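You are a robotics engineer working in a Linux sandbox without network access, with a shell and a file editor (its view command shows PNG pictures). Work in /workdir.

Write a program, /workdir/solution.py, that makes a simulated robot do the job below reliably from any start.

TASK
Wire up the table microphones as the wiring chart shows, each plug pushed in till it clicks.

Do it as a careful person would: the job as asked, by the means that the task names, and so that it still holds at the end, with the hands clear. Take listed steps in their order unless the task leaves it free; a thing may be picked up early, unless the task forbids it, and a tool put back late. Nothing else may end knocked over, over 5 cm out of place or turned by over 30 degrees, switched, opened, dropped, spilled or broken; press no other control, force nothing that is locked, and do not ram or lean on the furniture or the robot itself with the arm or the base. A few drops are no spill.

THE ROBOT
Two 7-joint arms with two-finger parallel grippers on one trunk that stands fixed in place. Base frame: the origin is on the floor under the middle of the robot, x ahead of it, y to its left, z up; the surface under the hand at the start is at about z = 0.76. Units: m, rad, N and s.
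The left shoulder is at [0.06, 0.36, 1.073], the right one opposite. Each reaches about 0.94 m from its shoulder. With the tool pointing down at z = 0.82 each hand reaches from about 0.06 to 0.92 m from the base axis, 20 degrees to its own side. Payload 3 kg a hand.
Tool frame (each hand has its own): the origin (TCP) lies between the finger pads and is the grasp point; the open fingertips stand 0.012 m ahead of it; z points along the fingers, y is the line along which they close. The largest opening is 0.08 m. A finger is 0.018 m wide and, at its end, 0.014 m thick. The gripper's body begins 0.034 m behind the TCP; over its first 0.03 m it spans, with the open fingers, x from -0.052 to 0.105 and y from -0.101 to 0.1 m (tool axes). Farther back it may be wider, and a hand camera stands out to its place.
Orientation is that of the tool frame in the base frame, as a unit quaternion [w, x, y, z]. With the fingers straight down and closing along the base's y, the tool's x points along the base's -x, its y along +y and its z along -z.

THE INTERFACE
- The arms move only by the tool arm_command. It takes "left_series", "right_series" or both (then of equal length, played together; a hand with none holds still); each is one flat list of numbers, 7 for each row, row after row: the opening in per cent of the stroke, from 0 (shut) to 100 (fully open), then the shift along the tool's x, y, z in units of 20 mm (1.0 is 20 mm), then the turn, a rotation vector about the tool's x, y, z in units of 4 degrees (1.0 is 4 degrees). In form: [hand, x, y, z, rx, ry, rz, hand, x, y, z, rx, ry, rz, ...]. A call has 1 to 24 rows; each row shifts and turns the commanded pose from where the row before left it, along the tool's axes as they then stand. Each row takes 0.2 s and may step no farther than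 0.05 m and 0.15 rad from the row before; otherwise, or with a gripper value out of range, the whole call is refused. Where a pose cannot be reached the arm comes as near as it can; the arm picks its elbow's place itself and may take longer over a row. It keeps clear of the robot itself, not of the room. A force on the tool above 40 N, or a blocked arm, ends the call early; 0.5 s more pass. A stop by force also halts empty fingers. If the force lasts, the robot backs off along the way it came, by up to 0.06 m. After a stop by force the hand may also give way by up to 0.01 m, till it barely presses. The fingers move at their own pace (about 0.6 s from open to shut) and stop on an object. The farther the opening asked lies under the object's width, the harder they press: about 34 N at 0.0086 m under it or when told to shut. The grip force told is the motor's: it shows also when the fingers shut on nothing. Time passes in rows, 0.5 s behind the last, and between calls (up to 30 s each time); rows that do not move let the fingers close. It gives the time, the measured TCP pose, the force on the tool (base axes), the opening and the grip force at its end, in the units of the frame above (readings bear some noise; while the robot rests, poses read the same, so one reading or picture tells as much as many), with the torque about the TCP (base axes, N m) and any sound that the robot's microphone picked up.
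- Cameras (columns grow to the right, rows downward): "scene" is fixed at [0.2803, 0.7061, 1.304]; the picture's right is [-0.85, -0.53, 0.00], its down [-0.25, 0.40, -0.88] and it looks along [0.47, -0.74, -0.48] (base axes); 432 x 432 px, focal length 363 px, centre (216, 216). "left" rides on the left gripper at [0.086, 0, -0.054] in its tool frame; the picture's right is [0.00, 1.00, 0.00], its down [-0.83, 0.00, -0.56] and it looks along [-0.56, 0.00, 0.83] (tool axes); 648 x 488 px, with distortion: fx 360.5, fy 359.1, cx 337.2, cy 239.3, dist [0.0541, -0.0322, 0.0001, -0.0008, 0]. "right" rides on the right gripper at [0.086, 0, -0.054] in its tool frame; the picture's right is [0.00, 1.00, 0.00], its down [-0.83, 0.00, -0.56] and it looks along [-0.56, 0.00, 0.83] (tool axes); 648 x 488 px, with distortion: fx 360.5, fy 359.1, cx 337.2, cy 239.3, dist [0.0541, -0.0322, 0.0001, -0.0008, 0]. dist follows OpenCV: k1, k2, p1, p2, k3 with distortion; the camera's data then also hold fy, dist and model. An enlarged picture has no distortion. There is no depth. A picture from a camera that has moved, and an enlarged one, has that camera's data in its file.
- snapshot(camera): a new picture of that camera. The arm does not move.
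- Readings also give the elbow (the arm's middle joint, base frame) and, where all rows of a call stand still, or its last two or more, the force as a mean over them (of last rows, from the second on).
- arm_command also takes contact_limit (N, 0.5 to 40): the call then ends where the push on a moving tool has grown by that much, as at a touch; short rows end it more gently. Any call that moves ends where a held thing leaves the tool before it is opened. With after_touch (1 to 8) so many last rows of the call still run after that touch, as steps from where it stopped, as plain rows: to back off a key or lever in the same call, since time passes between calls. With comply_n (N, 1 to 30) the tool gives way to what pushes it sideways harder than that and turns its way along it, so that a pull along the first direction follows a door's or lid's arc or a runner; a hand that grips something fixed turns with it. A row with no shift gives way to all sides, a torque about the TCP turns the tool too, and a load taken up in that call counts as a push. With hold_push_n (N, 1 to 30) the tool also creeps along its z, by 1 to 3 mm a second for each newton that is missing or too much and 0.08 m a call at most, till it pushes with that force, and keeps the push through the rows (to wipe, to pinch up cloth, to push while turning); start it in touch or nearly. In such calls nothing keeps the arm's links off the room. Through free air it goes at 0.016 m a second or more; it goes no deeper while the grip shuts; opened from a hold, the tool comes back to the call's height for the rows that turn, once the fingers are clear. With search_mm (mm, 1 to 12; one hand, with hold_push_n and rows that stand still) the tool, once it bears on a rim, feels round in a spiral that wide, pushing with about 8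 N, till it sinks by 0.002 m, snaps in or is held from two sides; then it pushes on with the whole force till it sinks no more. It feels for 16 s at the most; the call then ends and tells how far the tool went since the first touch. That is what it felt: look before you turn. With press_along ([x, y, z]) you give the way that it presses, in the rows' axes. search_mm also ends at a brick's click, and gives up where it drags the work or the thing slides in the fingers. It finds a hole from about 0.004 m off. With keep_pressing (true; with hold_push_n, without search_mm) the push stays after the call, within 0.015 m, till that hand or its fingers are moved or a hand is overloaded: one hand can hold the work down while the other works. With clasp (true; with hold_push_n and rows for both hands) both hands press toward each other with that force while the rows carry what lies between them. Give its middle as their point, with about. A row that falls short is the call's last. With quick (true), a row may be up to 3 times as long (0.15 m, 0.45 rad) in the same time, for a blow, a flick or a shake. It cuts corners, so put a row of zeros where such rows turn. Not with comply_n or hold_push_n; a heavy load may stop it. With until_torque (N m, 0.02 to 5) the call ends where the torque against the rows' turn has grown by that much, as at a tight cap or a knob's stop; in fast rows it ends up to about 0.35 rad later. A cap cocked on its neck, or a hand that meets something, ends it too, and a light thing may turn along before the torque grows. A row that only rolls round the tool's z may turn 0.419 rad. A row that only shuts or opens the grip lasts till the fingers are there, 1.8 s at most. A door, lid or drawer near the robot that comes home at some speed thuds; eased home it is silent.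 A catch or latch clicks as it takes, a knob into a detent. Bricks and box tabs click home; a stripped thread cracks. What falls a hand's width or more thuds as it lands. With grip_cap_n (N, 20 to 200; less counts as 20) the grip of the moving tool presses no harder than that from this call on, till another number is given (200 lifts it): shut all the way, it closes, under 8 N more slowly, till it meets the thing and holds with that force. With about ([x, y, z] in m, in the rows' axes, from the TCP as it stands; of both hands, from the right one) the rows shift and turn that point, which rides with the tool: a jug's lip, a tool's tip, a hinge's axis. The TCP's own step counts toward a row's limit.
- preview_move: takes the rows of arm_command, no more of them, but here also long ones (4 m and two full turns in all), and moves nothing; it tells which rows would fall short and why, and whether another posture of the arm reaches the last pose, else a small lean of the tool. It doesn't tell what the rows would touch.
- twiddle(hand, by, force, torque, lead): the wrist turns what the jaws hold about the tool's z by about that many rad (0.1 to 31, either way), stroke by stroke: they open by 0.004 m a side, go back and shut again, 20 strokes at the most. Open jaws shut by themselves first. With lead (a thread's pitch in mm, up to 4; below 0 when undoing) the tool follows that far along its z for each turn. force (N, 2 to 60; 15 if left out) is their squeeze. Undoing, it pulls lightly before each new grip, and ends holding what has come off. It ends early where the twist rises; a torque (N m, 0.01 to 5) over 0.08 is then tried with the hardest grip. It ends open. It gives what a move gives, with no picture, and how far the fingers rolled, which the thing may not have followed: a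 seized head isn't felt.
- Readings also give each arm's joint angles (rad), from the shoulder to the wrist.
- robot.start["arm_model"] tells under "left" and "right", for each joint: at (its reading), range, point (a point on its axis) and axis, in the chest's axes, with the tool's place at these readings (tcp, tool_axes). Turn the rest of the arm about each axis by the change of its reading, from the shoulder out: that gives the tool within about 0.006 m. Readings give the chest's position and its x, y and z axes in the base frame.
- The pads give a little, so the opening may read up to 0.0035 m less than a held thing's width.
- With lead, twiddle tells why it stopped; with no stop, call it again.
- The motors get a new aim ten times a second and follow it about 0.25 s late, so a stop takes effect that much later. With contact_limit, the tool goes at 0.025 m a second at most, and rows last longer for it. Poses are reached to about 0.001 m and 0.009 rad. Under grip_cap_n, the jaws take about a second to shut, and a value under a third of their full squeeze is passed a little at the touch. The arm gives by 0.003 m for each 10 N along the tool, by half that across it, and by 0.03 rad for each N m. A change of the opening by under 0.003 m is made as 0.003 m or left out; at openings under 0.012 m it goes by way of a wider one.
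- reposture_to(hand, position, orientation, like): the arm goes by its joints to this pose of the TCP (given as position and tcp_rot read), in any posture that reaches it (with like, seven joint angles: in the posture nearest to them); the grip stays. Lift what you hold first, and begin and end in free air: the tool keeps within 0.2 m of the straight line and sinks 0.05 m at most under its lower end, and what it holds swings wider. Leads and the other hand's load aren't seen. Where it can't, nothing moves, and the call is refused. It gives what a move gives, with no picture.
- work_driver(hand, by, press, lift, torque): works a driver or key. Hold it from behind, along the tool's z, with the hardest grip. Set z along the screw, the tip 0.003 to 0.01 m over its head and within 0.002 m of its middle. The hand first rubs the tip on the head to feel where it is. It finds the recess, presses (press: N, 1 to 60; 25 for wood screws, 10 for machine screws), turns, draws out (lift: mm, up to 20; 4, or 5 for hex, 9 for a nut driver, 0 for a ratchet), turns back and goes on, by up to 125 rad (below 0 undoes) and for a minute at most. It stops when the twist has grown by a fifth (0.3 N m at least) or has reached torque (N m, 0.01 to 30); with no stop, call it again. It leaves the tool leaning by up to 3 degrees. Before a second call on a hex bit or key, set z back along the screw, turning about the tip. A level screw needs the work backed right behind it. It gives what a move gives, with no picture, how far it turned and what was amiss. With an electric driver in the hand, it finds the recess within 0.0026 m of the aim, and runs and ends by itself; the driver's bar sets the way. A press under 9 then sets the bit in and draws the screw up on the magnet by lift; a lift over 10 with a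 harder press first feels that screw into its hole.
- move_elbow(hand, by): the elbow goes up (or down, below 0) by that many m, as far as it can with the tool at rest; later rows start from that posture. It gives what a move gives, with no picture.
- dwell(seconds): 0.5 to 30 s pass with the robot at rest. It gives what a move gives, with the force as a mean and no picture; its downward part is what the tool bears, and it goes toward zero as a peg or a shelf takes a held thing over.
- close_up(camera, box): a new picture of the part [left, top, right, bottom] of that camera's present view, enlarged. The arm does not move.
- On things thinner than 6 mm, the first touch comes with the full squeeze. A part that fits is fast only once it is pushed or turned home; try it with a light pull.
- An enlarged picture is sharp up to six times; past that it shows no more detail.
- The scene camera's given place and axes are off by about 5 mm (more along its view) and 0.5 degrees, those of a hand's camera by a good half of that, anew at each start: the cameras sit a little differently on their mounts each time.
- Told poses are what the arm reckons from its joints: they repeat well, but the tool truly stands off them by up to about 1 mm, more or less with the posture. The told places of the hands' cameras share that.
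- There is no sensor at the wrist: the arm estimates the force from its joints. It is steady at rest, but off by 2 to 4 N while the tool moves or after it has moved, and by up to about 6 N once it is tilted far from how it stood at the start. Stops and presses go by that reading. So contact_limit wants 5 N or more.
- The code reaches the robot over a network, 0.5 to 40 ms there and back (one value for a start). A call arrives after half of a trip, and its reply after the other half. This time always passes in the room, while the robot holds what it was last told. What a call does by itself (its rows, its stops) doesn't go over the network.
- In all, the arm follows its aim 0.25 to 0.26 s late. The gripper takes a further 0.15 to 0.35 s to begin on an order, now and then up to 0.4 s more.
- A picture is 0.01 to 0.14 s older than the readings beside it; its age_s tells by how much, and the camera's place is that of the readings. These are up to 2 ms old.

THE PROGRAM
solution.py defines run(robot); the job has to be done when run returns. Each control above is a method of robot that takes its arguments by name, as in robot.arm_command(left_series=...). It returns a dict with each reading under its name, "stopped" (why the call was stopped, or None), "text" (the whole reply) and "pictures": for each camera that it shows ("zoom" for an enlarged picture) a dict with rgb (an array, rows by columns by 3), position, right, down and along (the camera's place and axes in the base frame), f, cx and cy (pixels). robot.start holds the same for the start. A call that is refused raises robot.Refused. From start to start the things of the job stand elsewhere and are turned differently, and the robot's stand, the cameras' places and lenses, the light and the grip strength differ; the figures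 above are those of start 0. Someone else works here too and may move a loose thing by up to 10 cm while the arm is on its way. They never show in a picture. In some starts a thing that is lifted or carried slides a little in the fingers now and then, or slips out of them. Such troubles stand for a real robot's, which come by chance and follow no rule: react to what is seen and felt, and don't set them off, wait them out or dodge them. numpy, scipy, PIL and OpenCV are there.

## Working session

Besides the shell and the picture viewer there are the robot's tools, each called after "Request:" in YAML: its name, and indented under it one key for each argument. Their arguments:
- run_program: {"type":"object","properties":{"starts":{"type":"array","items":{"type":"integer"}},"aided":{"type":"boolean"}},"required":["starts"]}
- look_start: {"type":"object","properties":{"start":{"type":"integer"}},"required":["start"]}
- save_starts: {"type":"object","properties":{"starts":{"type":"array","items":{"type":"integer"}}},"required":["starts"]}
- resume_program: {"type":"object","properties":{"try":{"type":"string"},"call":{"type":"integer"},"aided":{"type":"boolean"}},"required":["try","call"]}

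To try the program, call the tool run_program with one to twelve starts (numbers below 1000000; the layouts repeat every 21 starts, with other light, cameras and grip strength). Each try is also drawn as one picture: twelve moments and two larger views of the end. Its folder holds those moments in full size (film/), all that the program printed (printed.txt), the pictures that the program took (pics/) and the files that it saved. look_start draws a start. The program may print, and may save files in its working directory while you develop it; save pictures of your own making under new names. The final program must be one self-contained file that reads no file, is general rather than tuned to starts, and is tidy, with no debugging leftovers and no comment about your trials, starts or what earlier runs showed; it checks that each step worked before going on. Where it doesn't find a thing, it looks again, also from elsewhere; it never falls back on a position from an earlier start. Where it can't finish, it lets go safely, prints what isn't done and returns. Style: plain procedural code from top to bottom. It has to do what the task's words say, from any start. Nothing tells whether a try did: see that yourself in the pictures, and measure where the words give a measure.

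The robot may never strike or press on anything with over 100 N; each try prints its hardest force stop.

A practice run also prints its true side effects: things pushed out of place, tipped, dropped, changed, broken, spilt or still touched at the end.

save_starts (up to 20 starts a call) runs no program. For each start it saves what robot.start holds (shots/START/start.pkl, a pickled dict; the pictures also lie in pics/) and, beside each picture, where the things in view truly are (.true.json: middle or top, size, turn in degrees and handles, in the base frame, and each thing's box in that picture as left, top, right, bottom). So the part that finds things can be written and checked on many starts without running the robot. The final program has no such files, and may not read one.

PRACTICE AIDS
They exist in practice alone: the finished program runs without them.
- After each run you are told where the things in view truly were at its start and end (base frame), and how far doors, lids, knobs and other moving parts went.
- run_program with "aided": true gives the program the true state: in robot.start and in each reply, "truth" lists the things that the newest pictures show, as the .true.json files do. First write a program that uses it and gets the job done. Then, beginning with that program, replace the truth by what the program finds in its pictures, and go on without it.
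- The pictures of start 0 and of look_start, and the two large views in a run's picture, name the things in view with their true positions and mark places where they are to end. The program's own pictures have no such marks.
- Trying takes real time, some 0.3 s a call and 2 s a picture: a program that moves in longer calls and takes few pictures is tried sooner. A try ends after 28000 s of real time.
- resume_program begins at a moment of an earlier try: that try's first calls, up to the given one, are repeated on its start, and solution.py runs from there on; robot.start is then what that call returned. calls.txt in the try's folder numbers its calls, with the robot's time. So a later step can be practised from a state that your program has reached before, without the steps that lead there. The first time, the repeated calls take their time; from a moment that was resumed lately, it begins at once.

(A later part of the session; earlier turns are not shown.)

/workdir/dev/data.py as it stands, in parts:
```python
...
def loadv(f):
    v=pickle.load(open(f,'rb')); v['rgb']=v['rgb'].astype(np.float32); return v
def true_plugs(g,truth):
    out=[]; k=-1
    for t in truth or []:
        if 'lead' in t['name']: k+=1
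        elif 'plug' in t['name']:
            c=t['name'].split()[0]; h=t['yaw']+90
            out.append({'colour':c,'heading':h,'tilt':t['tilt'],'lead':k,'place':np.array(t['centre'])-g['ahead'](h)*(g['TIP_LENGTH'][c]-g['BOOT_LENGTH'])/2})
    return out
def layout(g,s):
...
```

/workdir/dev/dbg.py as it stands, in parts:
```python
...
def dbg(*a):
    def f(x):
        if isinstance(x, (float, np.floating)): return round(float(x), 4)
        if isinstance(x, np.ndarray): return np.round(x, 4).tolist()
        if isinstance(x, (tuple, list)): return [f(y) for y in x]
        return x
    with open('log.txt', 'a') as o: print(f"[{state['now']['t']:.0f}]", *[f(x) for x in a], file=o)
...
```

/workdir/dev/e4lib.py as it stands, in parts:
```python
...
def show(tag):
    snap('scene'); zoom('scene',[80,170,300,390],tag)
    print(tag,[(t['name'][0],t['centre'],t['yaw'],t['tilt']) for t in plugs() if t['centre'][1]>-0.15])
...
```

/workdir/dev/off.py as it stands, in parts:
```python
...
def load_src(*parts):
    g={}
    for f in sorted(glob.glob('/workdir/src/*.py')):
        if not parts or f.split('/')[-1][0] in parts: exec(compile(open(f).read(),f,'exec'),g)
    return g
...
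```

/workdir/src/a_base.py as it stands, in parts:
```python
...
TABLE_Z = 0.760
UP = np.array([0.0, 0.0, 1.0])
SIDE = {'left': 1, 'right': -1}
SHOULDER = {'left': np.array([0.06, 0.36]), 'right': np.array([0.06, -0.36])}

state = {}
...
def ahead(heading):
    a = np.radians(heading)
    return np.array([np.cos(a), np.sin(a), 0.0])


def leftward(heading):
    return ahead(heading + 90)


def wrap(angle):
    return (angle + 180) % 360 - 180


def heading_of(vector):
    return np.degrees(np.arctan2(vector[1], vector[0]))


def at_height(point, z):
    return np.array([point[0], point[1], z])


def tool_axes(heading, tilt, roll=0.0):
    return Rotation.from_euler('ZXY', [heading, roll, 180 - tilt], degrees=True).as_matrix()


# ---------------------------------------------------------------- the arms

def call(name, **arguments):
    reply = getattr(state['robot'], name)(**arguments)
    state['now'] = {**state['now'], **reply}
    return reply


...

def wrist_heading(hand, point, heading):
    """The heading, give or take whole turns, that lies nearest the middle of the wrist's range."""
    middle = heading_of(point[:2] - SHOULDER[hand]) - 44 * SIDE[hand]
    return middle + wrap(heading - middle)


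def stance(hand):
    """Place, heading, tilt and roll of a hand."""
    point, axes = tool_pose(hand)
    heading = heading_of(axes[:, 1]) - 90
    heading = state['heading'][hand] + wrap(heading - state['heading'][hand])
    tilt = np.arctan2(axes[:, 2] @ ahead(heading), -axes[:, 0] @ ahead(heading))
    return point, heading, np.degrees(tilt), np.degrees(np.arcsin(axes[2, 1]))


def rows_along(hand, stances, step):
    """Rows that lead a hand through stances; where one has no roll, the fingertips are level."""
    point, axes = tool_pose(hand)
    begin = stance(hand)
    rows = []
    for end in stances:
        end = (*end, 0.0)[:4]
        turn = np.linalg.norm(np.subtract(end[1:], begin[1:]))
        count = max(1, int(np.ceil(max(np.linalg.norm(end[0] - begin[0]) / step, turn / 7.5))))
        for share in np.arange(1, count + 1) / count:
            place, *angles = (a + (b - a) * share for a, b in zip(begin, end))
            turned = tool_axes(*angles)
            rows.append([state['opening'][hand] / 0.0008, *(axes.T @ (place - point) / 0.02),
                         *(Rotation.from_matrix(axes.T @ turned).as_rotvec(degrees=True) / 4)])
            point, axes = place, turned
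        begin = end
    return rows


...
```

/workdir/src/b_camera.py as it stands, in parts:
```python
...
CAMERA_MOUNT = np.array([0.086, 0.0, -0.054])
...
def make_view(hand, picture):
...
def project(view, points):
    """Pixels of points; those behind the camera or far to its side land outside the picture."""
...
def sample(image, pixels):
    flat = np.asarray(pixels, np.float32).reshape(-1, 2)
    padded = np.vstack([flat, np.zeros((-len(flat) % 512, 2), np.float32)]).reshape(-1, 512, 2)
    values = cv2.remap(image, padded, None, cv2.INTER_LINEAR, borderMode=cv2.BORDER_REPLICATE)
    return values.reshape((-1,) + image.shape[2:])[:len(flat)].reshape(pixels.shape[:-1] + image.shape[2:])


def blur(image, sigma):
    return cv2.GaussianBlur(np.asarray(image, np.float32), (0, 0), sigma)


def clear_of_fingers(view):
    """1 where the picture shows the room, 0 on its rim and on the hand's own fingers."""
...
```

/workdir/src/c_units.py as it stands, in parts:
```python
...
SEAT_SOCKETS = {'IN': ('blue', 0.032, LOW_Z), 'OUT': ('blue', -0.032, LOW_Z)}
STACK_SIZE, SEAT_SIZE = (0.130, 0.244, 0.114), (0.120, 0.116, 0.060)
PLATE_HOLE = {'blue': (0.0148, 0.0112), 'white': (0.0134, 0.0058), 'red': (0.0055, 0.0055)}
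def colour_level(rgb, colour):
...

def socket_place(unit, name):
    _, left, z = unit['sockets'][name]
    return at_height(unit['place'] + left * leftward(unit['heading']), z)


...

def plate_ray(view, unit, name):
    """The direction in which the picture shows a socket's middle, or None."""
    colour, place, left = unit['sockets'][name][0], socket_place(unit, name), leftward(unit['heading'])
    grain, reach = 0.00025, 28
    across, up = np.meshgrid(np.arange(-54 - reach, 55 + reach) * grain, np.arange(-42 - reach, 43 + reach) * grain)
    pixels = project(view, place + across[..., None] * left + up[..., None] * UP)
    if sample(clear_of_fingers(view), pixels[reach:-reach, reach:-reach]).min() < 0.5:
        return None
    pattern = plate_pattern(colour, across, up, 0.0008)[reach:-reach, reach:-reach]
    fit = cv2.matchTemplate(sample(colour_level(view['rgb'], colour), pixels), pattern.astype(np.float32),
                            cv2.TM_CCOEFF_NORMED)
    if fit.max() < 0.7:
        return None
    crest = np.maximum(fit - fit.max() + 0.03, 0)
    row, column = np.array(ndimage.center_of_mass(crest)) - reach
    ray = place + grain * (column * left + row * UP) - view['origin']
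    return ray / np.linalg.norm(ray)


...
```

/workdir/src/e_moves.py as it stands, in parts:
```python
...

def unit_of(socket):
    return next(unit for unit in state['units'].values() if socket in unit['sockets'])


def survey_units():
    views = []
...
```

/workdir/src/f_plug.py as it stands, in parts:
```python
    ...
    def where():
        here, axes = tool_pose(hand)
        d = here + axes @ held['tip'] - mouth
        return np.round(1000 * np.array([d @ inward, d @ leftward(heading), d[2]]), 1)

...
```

View /workdir/v/a.png

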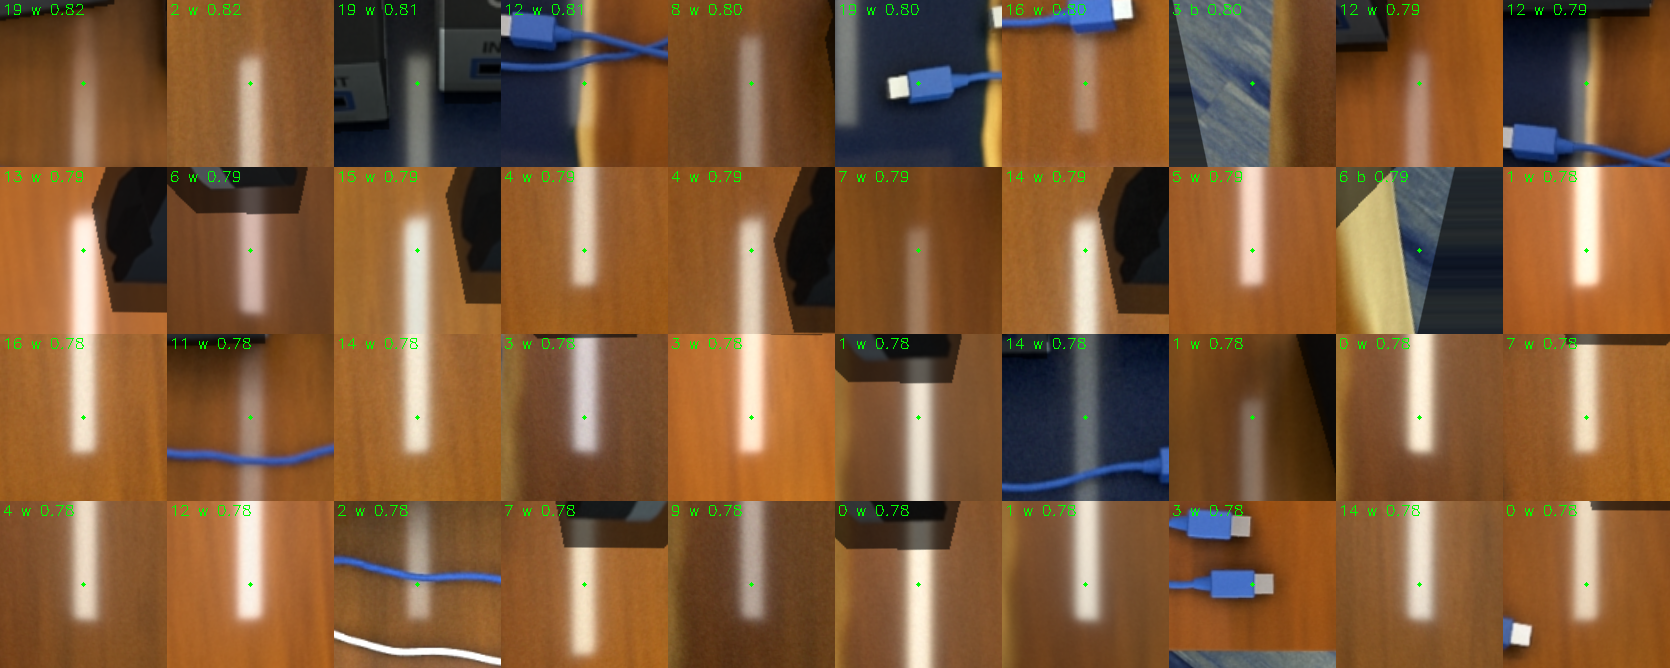

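```bash
cd /workdir; mkdir -p old; cp -r src old/src1
python3 - <<'E'
import re
def sub(f,a,b,n=1):
    s=open(f).read(); assert a in s,(f,a); open(f,'w').write(s.replace(a,b,n))
a='src/a_base.py'
sub(a,"SHOULDER = {'left': np.array([0.06, 0.36]), 'right': np.array([0.06, -0.36])}","SHOULDER = {'left': np.array([0.06, 0.36, 1.073]), 'right': np.array([0.06, -0.36, 1.073])}")
sub(a,'''    return Rotation.from_euler('ZXY', [heading, roll, 180 - tilt], degrees=True).as_matrix()
''','''    return Rotation.from_euler('ZXY', [heading, roll, 180 - tilt], degrees=True).as_matrix()


def level_axes(heading):
    return np.column_stack([ahead(heading), leftward(heading), UP])
''')
s=open(a).read()
i=s.index('def wrist_heading'); j=s.index('def stance(')
s=s[:i]+'''def wrist_middle(hand, point):
    return heading_of(point - SHOULDER[hand]) - 44 * SIDE[hand]


def wrist_heading(hand, point, heading):
    """The heading, give or take whole turns, that lies nearest the middle of the wrist's range."""
    return wrist_middle(hand, point) + wrap(heading - wrist_middle(hand, point))


def reaches(hand, point, heading, tilt, roll=0.0):
    pointing = tool_axes(heading, tilt, roll)[:, 2]
    wrist = point - 0.207 * pointing - SHOULDER[hand]
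    stretch = np.hypot(wrist @ pointing, np.linalg.norm(np.cross(wrist, pointing)) - 0.088)
    return stretch < 0.695 and abs(wrap(heading - wrist_middle(hand, point))) < 158


'''+s[j:]
i=s.index('def rows_along')
s=s[:i]+'''def row_between(opening, begin, end):
    axes = tool_axes(*begin[1:])
    turn = Rotation.from_matrix(axes.T @ tool_axes(*end[1:])).as_rotvec(degrees=True)
    return [opening / 0.0008, *(axes.T @ (end[0] - begin[0]) / 0.02), *(turn / 4)]


def between(begin, end, share):
    return tuple(a + (b - a) * share for a, b in zip(begin, end))


def play(hand, rows, **options):
    for first in range(0, len(rows), 22):
        series = [float(value) for row in rows[first:first + 22] for value in row]
        reply = call('arm_command', **{hand + '_series': series}, **options)
        state['heading'][hand] = stance(hand)[1]
        if reply['stopped']:
            dbg('   stopped', hand, reply['stopped'][:150], stance(hand))
            break
    return reply


def go(hand, stances, step=0.045, **options):
    """Moves a hand through stances; where one has no roll, the fingertips are level."""
    way = [stance(hand)]
    for end in stances:
        begin, end = way[-1], (*end, 0.0)[:4]
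        turn = np.linalg.norm(np.subtract(end[1:], begin[1:]))
        count = max(1, int(np.ceil(max(np.linalg.norm(end[0] - begin[0]) / step, turn / 7.5))))
        way += [between(begin, end, (k + 1) / count) for k in range(count)]
    return play(hand, [row_between(state['opening'][hand], *ends) for ends in zip(way, way[1:])], **options)


def shift(hand, by, step=0.02, **options):
    point, *angles = stance(hand)
    return go(hand, [(point + by, *angles)], step, **options)


def settle(hand, point, *angles):
    """Corrects the hand till it stands as asked; tells whether it came near."""
    for _ in range(3):
        if np.linalg.norm(stance(hand)[0] - point) > 0.0004:
            go(hand, [(point, *angles)], 0.015)
    return np.linalg.norm(stance(hand)[0] - point) < 0.002


def set_fingers(hand, opening):
    state['opening'][hand] = opening
    return play(hand, [[opening / 0.0008, 0, 0, 0, 0, 0, 0]])


def force_on(hand):
    return np.array(state['now'][hand + '_force'], float)


def clicked(reply):
    return any(line.startswith('heard') and 'snap' in line for line in reply['text'].split('\\n'))


def start(robot):
    state.update(robot=robot, now=dict(robot.start), heading={hand: 0.0 for hand in SIDE}, working=None,
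                 opening={hand: 0.08 for hand in SIDE}, mount={hand: CAMERA_MOUNT for hand in SIDE},
                 wired=[], failed=[])
    state['first view'] = {hand: make_view(hand, robot.start['pictures'][hand]) for hand in SIDE}
'''
open(a,'w').write(s)

c='src/c_units.py'
sub(c,"(0.120, 0.116, 0.060)","(0.120, 0.116, 0.0545)")
s=open(c).read()
s=s.replace('''def socket_place(unit, name):''','''def unit_of(socket):
    return next(unit for unit in state['units'].values() if socket in unit['sockets'])


def socket_place(unit, name):''')
s=s.replace("def plate_ray(view, unit, name):","def plate_ray(view, unit, name, within=0.007):").replace("grain, reach = 0.00025, 28","grain, reach = 0.00025, int(within / 0.00025)")
s+='''

def face_heading(view, unit):
    """A unit's heading, from the edge that its light face makes with the table."""
    turn, back, left = np.meshgrid(np.arange(-15, 15.1, 0.25), np.arange(-0.008, 0.0081, 0.0004),
                                   np.linspace(-0.45, 0.45, 40) * unit['size'][1], indexing='ij')
    heading = np.radians(unit['heading'] + turn)
    edge = (unit['place'] + back[..., None] * ahead(unit['heading'])
            + left[..., None] * np.stack([-np.sin(heading), np.cos(heading), 0 * heading], -1))
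    level = np.log(blur(colour_level(view['rgb'], 'white'), 1.0) + 20)
    above, below = project(view, edge + 0.001 * UP), project(view, edge - 0.001 * UP)
    step = np.clip(sample(level, above) - sample(level, below), 0, 1) * sample(clear_of_fingers(view), below)
    return unit['heading'] + turn.flat[step.mean(-1).argmax() * turn.shape[-1]]
'''
open(c,'w').write(s)
E
cat > src/d_leads.py <<'E'


# ---------------------------------------------------------------- plugs and cords

PLUG_Z, CORD_Z, CORD_LENGTH = 0.7665, 0.7630, 0.284
BODY_LENGTH, BODY_HEIGHT, BOOT_LENGTH = 0.026, 0.013, 0.010
BODY_WIDTH = {'blue': 0.016, 'white': 0.016, 'red': 0.013}
TIP_LENGTH = {'blue': 0.013, 'white': 0.009, 'red': 0.014}
FULL_LEVEL = {'blue': 60.0, 'white': 110.0, 'red': 60.0}
MAP_CORNER, MAP_END, MAP_GRAIN = np.array([0.52, -0.80]), np.array([0.92, 0.70]), 0.001


def plug_in(socket, short_by=0.0):
    """The plug as it stands in a socket."""
    unit = unit_of(socket)
    return {'colour': unit['sockets'][socket][0], 'heading': unit['heading'], 'socket': socket,
            'place': socket_place(unit, socket) - (BODY_LENGTH / 2 + short_by) * ahead(unit['heading'])}


def boot_end(plug):
    return plug['place'] - (BODY_LENGTH / 2 + BOOT_LENGTH) * ahead(plug['heading'])


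def obstacles():
    """The units and the plugs in them as boxes: middle, axes and half sizes."""
    boxes = [(unit['place'] + unit['size'][0] / 2 * ahead(unit['heading']), level_axes(unit['heading']),
              np.array(unit['size']) * [0.5, 0.5, 1]) for unit in state['units'].values()]
    for plug in map(plug_in, state['wired']):
        boxes.append((plug['place'] - BOOT_LENGTH / 2 * ahead(plug['heading']), level_axes(plug['heading']),
                      np.array([0.020, 0.012, 0.009])))
    return boxes


def box_corners(half):
    return np.array([[x, y, z] for x in (-1, 1) for y in (-1, 1) for z in (-1, 1)]) * half


def mark_colours(view):
    """Adds to a picture from above how much each colour stands out in narrow things on the table."""
    view['free'] = clear_of_fingers(view)
    for middle, axes, half in obstacles():
        corners = middle + box_corners(half) @ axes.T
        corners[:, 2] = np.maximum(corners[:, 2], TABLE_Z)
        if abs(middle[1] - view['origin'][1]) < 0.5:
            cv2.fillConvexPoly(view['free'], cv2.convexHull(project(view, corners).astype(np.int32)), 0)
    for colour, full in FULL_LEVEL.items():
        level = blur(colour_level(view['rgb'], colour), 0.7)
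        view[colour] = cv2.morphologyEx(level, cv2.MORPH_TOPHAT, np.ones((41, 41), np.uint8)) / full
    return view


def map_table(views):
    """Maps from above of how strongly the nearest picture shows each colour, and of the wide things among them.

    The lamps' reflections are white too, but they move with the camera: white has to show in two pictures.
    """
    x, y = np.meshgrid(*(np.arange(a, b, MAP_GRAIN) for a, b in zip(MAP_CORNER, MAP_END)), indexing='ij')
    places = np.dstack([x, y, np.full_like(x, PLUG_Z - 0.002)])
    pixels = [project(view, places) for view in views]
    distances = [np.where(sample(view['free'], seen) > 0.99, np.linalg.norm(places - view['origin'], axis=-1), 9)
                 for view, seen in zip(views, pixels)]
    order = np.argsort(distances + [0 * x + 5], axis=0)[:2]
    table = {}
    for colour in FULL_LEVEL:
        levels = np.array([sample(view[colour], seen) for view, seen in zip(views, pixels)] + [0 * x], np.float32)
        first, second = np.take_along_axis(levels, order, 0)
        table[colour] = np.where(order[1] < len(views), np.minimum(first, second), first) if colour == 'white' else first
        table['wide', colour] = cv2.morphologyEx(table[colour], cv2.MORPH_OPEN,
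                                                 cv2.getStructuringElement(cv2.MORPH_ELLIPSE, (9, 9)))
    table['cords'] = np.minimum(np.max([table[colour] for colour in FULL_LEVEL], axis=0), 1)
    table['plugs'] = np.minimum(np.max([table['wide', colour] for colour in FULL_LEVEL], axis=0), 1)
    return table


def map_at(layer, places):
    return sample(state['table'][layer], (places[..., 1::-1] - MAP_CORNER[::-1]) / MAP_GRAIN)


def plug_pattern(colour):
    """Points round a plug, along it and across, and how much of its colour each should show."""
    along, across = (a.ravel() for a in np.meshgrid(np.arange(-0.039, 0.034, 0.002), np.arange(-0.014, 0.0141, 0.002)))
    width = np.select([along > BODY_LENGTH / 2, along > -BODY_LENGTH / 2, along > -BODY_LENGTH / 2 - BOOT_LENGTH],
                      [-1, BODY_WIDTH[colour] + 0.001, 0.008], 0.005)
    shown = np.clip((width / 2 - np.abs(across)) / 0.003 + 0.5, 0, 1)
    if colour == 'white':
        shown[(along > BODY_LENGTH / 2) & (along < BODY_LENGTH / 2 + TIP_LENGTH[colour]) & (np.abs(across) < 0.007)] = 0.5
    return along, across, (shown - shown.mean()) / np.linalg.norm(shown - shown.mean())


def find_plugs(colour):
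    """What looks like a plug of this colour on the table, best seen first."""
    along, across, pattern = plug_pattern(colour)

    def best_fit(place, heading, shifts, turns):
        x, y, turn = (a.reshape(-1, 1) for a in np.meshgrid(place[0] + shifts, place[1] + shifts, heading + turns))
        cos, sin = np.cos(np.radians(turn)), np.sin(np.radians(turn))
        values = map_at(colour, np.stack([x + along * cos - across * sin, y + along * sin + across * cos], -1))
        values -= values.mean(1, keepdims=True)
        fit = values @ pattern / np.sqrt((values ** 2).sum(1) + 0.004 * len(pattern))
        return (x.flat[fit.argmax()], y.flat[fit.argmax()]), turn.flat[fit.argmax()], fit.max()

    wide = blur(state['table']['wide', colour], 4)
    found = []
    for cell in np.argwhere((wide == ndimage.maximum_filter(wide, 13)) & (wide > 0.25)):
        place, heading, fit = best_fit(MAP_CORNER + MAP_GRAIN * cell, 0, np.arange(-0.009, 0.01, 0.003), np.arange(0, 360, 10))
        if fit > 0.55:
            place, heading, fit = best_fit(place, heading, np.arange(-0.003, 0.0031, 0.00075), np.arange(-9, 10, 1.5))
            found.append({'colour': colour, 'place': at_height(place, PLUG_Z), 'heading': wrap(heading), 'fit': fit})
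    plugs = []
    for plug in sorted(found, key=lambda plug: -plug['fit']):
        if plug['fit'] > 0.65 and all(np.linalg.norm(plug['place'] - other['place']) > 0.015 for other in plugs):
            plugs.append(plug)
    return plugs[:12]


def follow_cord(plug):
    """The likeliest ways of the cord that leaves a plug: for each length near a cord's, points, last headings and costs."""
    step, turns = 0.005, np.arange(-24, 25, 6)
    ways, headings, costs = boot_end(plug)[None, None, :2], np.array([plug['heading'] + 180.0]), np.zeros(1)
    ends = []
    for length in np.arange(step, CORD_LENGTH + 0.03, step):
        parent, turn = np.repeat(np.arange(len(costs)), len(turns)), np.tile(turns, len(costs))
        headings = headings[parent] + turn
        points = ways[parent, -1] + step * np.column_stack([np.cos(np.radians(headings)), np.sin(np.radians(headings))])
        # A cord that leaves a socket hangs in the air at first, and shows a little off its place.
        unsure = 'socket' in plug and length < 0.03
        costs = costs[parent] + (turn / 20) ** 2 + np.clip(1 - map_at(plug['colour'], points), 0, 0.1 if unsure else 1)
        order = np.argsort(costs)
        cells = np.round(points[order] / 0.002) @ [1e3, 1e6] + headings[order] % 360 // 12
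        keep = order[np.sort(np.unique(cells, return_index=True)[1])[:900]]
        ways, headings, costs = np.concatenate([ways[parent[keep]], points[keep, None]], 1), headings[keep], costs[keep]
        if length > CORD_LENGTH - 0.03:
            ends.append((ways, headings, costs + ((length - CORD_LENGTH) / 0.008) ** 2))
    return ends


def best_way(cord, other=None):
    """The cost and the points of a cord's likeliest way, to another plug if one is given."""
    best = (np.inf, None)
    for ways, headings, costs in cord:
        if other:
            costs = (costs + np.linalg.norm(ways[:, -1] - boot_end(other)[:2], axis=1) / 0.002
                     + (wrap(headings - other['heading']) / 20) ** 2)
        if costs.min() < best[0]:
            best = (costs.min(), ways[costs.argmin()])
    return best


def pairings(plugs, costs):
    """All ways to pair off these plugs, with their cost; a plug that is left over costs too."""
    if not plugs:
        return [(0.0, [])]
    first, *rest = plugs
    ways = [(cost + 18, pairs) for cost, pairs in pairings(rest, costs)]
    for other in rest:
        if costs[first, other] < 36:
            ways += [(cost + costs[first, other], pairs + [(first, other)])
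                     for cost, pairs in pairings([plug for plug in rest if plug != other], costs)]
    return ways


def find_leads(colour, socket=None):
    """The loose leads of a colour, or the one that hangs from a socket.

    Each has its two plugs, its cord's points, and by how much this pairing beats any other.
    """
    plugs = ([plug_in(socket)] if socket else []) + find_plugs(colour)
    cords = [follow_cord(plug) for plug in plugs]
    ways = [[best_way(cord, plug) for plug in plugs] for cord in cords]
    costs = np.array([[cost for cost, _ in row] for row in ways]).reshape(len(plugs), len(plugs))
    doubt = np.array([40 * max(0.85 - plug.get('fit', 1), 0) for plug in plugs])
    costs = np.minimum(costs, costs.T) + doubt + doubt[:, None]
    (least, pairs), *others = sorted(pairings(list(range(len(plugs))), costs))
    leads = [{'plugs': (plugs[a], plugs[b]), 'cord': min(ways[a][b], ways[b][a], key=lambda way: way[0])[1],
              'margin': next(cost for cost, rival in others if (a, b) not in rival) - least, 'cost': costs[a, b]}
             for a, b in pairs]
    return [lead for lead in leads if lead['plugs'][0].get('socket') == socket]


def fit_plug(view, plug, spans):
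    """Moves a plug till its outline fits a close picture.

    Spans: how far it may be off along, across and up (m), in heading and in pitch (degrees).
    """
    corners = box_corners(np.array([BODY_LENGTH, BODY_WIDTH[plug['colour']], BODY_HEIGHT]) / 2)
    axes, chance = level_axes(plug['heading']), np.random.default_rng(0)

    def outlines(changes):
        turns = Rotation.from_euler('ZY', changes[:, 3:] * [1, -1], degrees=True).as_matrix()
        return project(view, plug['place'] + (changes[:, None, :3] + corners @ turns.transpose(0, 2, 1)) @ axes.T)

    level = blur(colour_level(view['rgb'], plug['colour']), 1.0)
    near = project(view, plug['place'] + chance.uniform(-0.012, 0.012, (400, 3)) * [1, 1, 0])
    level = np.minimum(level / max(0.8 * np.percentile(sample(level, near), 85), 0.5 * FULL_LEVEL[plug['colour']]), 1)
    best, spans = np.zeros(5), np.array(spans, float)
    for shrink, reach in ((1, 5.0), (0.5, 3.5), (0.25, 2.5), (0.15, 2.0), (0.08, 2.0)):
        changes = np.clip(best + shrink * spans * chance.uniform(-1, 1, (2000, 5)), -spans, spans)
        hull = cv2.convexHull(outlines(best[None])[0].astype(np.float32), returnPoints=False).ravel()
        begin = outlines(changes)[:, hull]
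        run = np.roll(begin, -1, 1) - begin
        length = np.linalg.norm(run, axis=-1)
        outward = (np.stack([run[..., 1], -run[..., 0]], -1) / length[..., None])[:, :, None]
        edge = begin[:, :, None] + run[:, :, None] * np.linspace(0.06, 0.94, 9)[:, None]
        soft = blur(level, reach / 2.5)
        step = (sample(soft, edge - reach * outward) - sample(soft, edge + reach * outward)).mean(-1)
        fit = (step * length).sum(1) / length.sum(1)
        best = changes[np.argsort(-fit)[:15]].mean(0)
    return {**plug, 'place': plug['place'] + axes @ best[:3], 'heading': plug['heading'] + best[3],
            'pitch': best[4], 'fit': fit.max()}
E
cat > dev/t_leads.py <<'E'
import sys; sys.path.insert(0,'/workdir/dev')
from data import *
from multiprocessing import Pool
g=load_src('a','b','c','d')
def one(s):
    over,units,true=layout(g,s); g['state'].update(units=units,wired=[]); t0=time.time()
    g['state']['table']=g['map_table']([g['mark_colours'](v) for v in over]); o=f'{s}: t{time.time()-t0:.1f}'; errs=[]
    for c,n in (('blue',8),('red',2),('white',2)):
        Ls=g['find_leads'](c); o+=f" {c[0]}{len(Ls)}"+(f" cost<{max(l['cost'] for l in Ls):.0f} m>{min(l['margin'] for l in Ls):.0f}" if Ls else '')
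        P=[(p,k) for k,l in enumerate(Ls) for p in l['plugs']]; m={}
        for t in true:
            if t['colour']!=c or not P: continue
            p,k=min(P,key=lambda p:np.linalg.norm(p[0]['place']-t['place'])); d=p['place']-t['place']
            errs.append([1000*d@g['ahead'](t['heading']),1000*d@g['leftward'](t['heading']),g['wrap'](p['heading']-t['heading'])])
    e=np.array(errs); return o+f" err {np.abs(e).max(0).round(1)} t{time.time()-t0:.0f}"
if __name__=='__main__':
    with Pool(2) as p: print('\n'.join(p.map(one,range(20))))
E
python3 dev/t_leads.py
cat > dev/t_hover.py <<'E'
import sys; sys.path.insert(0,'/workdir/dev')
from data import *
g=load_src('a','b','c','d'); rng=np.random.default_rng(1)
for f in sorted(glob.glob(f'/workdir/runs/{sys.argv[1]}/v*_hover.pkl')):
    v=loadv(f); T=true_plugs(g,v['truth'])
    if not T: continue
    t=min(T,key=lambda t:np.linalg.norm(t['place']-v['tool'][0]+[0,0,.06])); o=''
    for k in range(2):
        p={**t,'place':g['at_height'](t['place']+rng.uniform(-.005,.005,3),0.7665),'heading':t['heading']+rng.uniform(-6,6)}; t0=time.time()
        q=g['fit_plug'](v,p,(0.010,0.010,0,12,0)); o+=f" {np.round(1000*(q['place']-t['place'])@g['level_axes'](t['heading']),1)} {g['wrap'](q['heading']-t['heading']):.1f} fit {q['fit']:.2f} |"
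    print(f[14:],t['colour'],t['tilt'],o,f'{time.time()-t0:.2f}s')
E
python3 dev/t_hover.py '01[4-9]*'
```

```text
0: t0.5 b3 cost<3 m>33 r1 cost<2 m>34 w1 cost<4 m>15 err [420.8  89.5 158.5] t6
1: t0.4 b4 cost<3 m>32 r1 cost<2 m>34 w1 cost<4 m>32 err [6.9 3.7 3. ] t6
2: t0.3 b4 cost<2 m>24 r1 cost<2 m>34 w1 cost<3 m>33 err [3.5 1.4 2.5] t5
3: t0.5 b4 cost<3 m>30 r1 cost<3 m>33 w1 cost<2 m>31 err [4.  2.3 4.5] t7
4: t0.5 b4 cost<3 m>33 r1 cost<3 m>33 w1 cost<4 m>32 err [2.1 2.1 3.5] t7
5: t0.5 b4 cost<5 m>31 r1 cost<3 m>33 w1 cost<2 m>34 err [1.8 2.2 2.5] t6
6: t0.6 b4 cost<4 m>32 r1 cost<2 m>34 w1 cost<2 m>34 err [3.  3.2 2. ] t6
7: t0.4 b4 cost<3 m>33 r1 cost<3 m>33 w1 cost<2 m>34 err [3.  1.7 2.5] t6
8: t0.5 b4 cost<3 m>6 r1 cost<3 m>33 w1 cost<3 m>33 err [4.3 4.  4. ] t6
9: t0.3 b4 cost<6 m>30 r1 cost<2 m>34 w1 cost<6 m>30 err [3.1 4.  2.5] t5
10: t0.5 b4 cost<3 m>24 r1 cost<4 m>32 w1 cost<2 m>34 err [3.2 3.1 2.5] t7
11: t0.3 b4 cost<3 m>33 r1 cost<3 m>33 w1 cost<2 m>34 err [4.2 3.2 3. ] t6
12: t0.5 b4 cost<3 m>33 r1 cost<3 m>33 w1 cost<3 m>33 err [4.3 4.6 3. ] t7
13: t0.5 b4 cost<3 m>33 r1 cost<2 m>34 w1 cost<2 m>34 err [3.1 1.4 2.5] t6
14: t0.4 b4 cost<3 m>3 r1 cost<3 m>33 w1 cost<3 m>33 err [2.7 3.5 3.5] t6
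15: t0.3 b4 cost<8 m>28 r1 cost<16 m>20 w1 cost<3 m>33 err [2.8 2.8 2.5] t6
16: t0.3 b4 cost<3 m>33 r1 cost<3 m>33 w1 cost<4 m>32 err [4.6 2.  3. ] t6
17: t0.3 b4 cost<3 m>33 r1 cost<4 m>32 w1 cost<4 m>32 err [2.7 0.8 3. ] t5
18: t0.3 b4 cost<3 m>33 r1 cost<3 m>33 w1 cost<3 m>33 err [8.6 3.4 3.5] t4
19: t0.3 b4 cost<3 m>33 r1 cost<2 m>34 w1 cost<2 m>34 err [3.6 1.6 3. ] t4
014_start0/v006_hover.pkl blue 90  [0.5 0.5 0.5] 0.2 fit 0.53 | [0.5 0.5 0.5] 0.2 fit 0.52 | 0.03s
014_start0/v010_hover.pkl blue 90  [ 0.2 -0.1  0.5] -0.1 fit 0.49 | [ 0.2 -0.1  0.5] -0.1 fit 0.49 | 0.03s
017_start10/v007_hover.pkl blue 90  [3.9 0.5 0.5] 0.8 fit 0.55 | [3.9 0.6 0.5] 0.9 fit 0.55 | 0.03s
017_start11/v007_hover.pkl blue 90  [-0.6  0.8  0.5] -0.4 fit 0.48 | [-0.7  0.8  0.5] -0.3 fit 0.48 | 0.03s
017_start12/v007_hover.pkl blue 90  [ 2.  -0.7  0.5] 0.1 fit 0.60 | [ 2.  -0.7  0.5] 0.1 fit 0.60 | 0.03s
017_start13/v007_hover.pkl blue 90  [ 0.4 -0.3  0.5] -0.1 fit 0.56 | [ 0.4 -0.4  0.5] -0.1 fit 0.57 | 0.03s
017_start14/v007_hover.pkl blue 90  [ 0.6 -0.9  0.5] 0.1 fit 0.50 | [ 0.7 -0.9  0.5] 0.1 fit 0.50 | 0.03s
017_start21/v007_hover.pkl blue 90  [ 0.7 -0.3  0.5] -0.0 fit 0.52 | [ 0.7 -0.3  0.5] -0.0 fit 0.51 | 0.03s
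018_start10/v002_hover.pkl blue 90  [-0.5  0.6  0.5] 0.6 fit 0.48 | [-0.5  0.6  0.5] 0.7 fit 0.49 | 0.03s
018_start11/v002_hover.pkl blue 90  [-0.8  0.5  0.5] -0.2 fit 0.48 | [-0.8  0.5  0.5] -0.3 fit 0.48 | 0.03s
018_start13/v002_hover.pkl blue 90  [ 1.  -0.4  0.5] -0.1 fit 0.60 | [ 1.1 -0.3  0.5] -0.0 fit 0.60 | 0.03s
018_start21/v002_hover.pkl blue 90  [-0.  -0.   0.5] 0.1 fit 0.48 | [-0.  -0.   0.5] 0.1 fit 0.48 | 0.03s
019_start12/v002_hover.pkl blue 90  [ 2.4 -0.1  0.5] 0.1 fit 0.65 | [ 2.4 -0.1  0.5] 0.2 fit 0.65 | 0.03s
019_start12/v008_hover.pkl blue 90  [-1.7 -0.2  0.5] 0.5 fit 0.60 | [-1.7 -0.2  0.5] 0.5 fit 0.60 | 0.03s
019_start13/v002_hover.pkl blue 90  [-0.7 -0.3  0.5] 0.1 fit 0.61 | [-0.7 -0.3  0.5] 0.0 fit 0.62 | 0.03s
019_start13/v008_hover.pkl blue 90  [-0.2 -0.3  0.5] 0.0 fit 0.60 | [-0.3 -0.3  0.5] 0.1 fit 0.59 | 0.03s
019_start13/v015_hover.pkl blue 90  [ 0.1 -0.4  0.5] -0.4 fit 0.48 | [ 0.1 -0.4  0.5] -0.4 fit 0.48 | 0.03s
019_start13/v022_hover.pkl blue 90  [ 0.5 -0.3  0.5] -0.4 fit 0.57 | [ 0.5 -0.3  0.5] -0.4 fit 0.57 | 0.03s
019_start21/v002_hover.pkl blue 90  [1.1 0.3 0.5] 0.5 fit 0.61 | [1.1 0.3 0.5] 0.5 fit 0.61 | 0.03s
019_start21/v008_hover.pkl blue 90  [ 0.8 -0.5  0.5] -1.1 fit 0.62 | [ 0.8 -0.5  0.5] -1.1 fit 0.62 | 0.03s
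019_start21/v015_hover.pkl blue 90  [1.9 0.5 0.5] 0.0 fit 0.54 | [1.5 0.5 0.5] 0.2 fit 0.48 | 0.03s
019_start21/v022_hover.pkl blue 90  [1.5 0.5 0.5] 0.2 fit 0.52 | [1.5 0.5 0.5] 0.1 fit 0.52 | 0.03s
```

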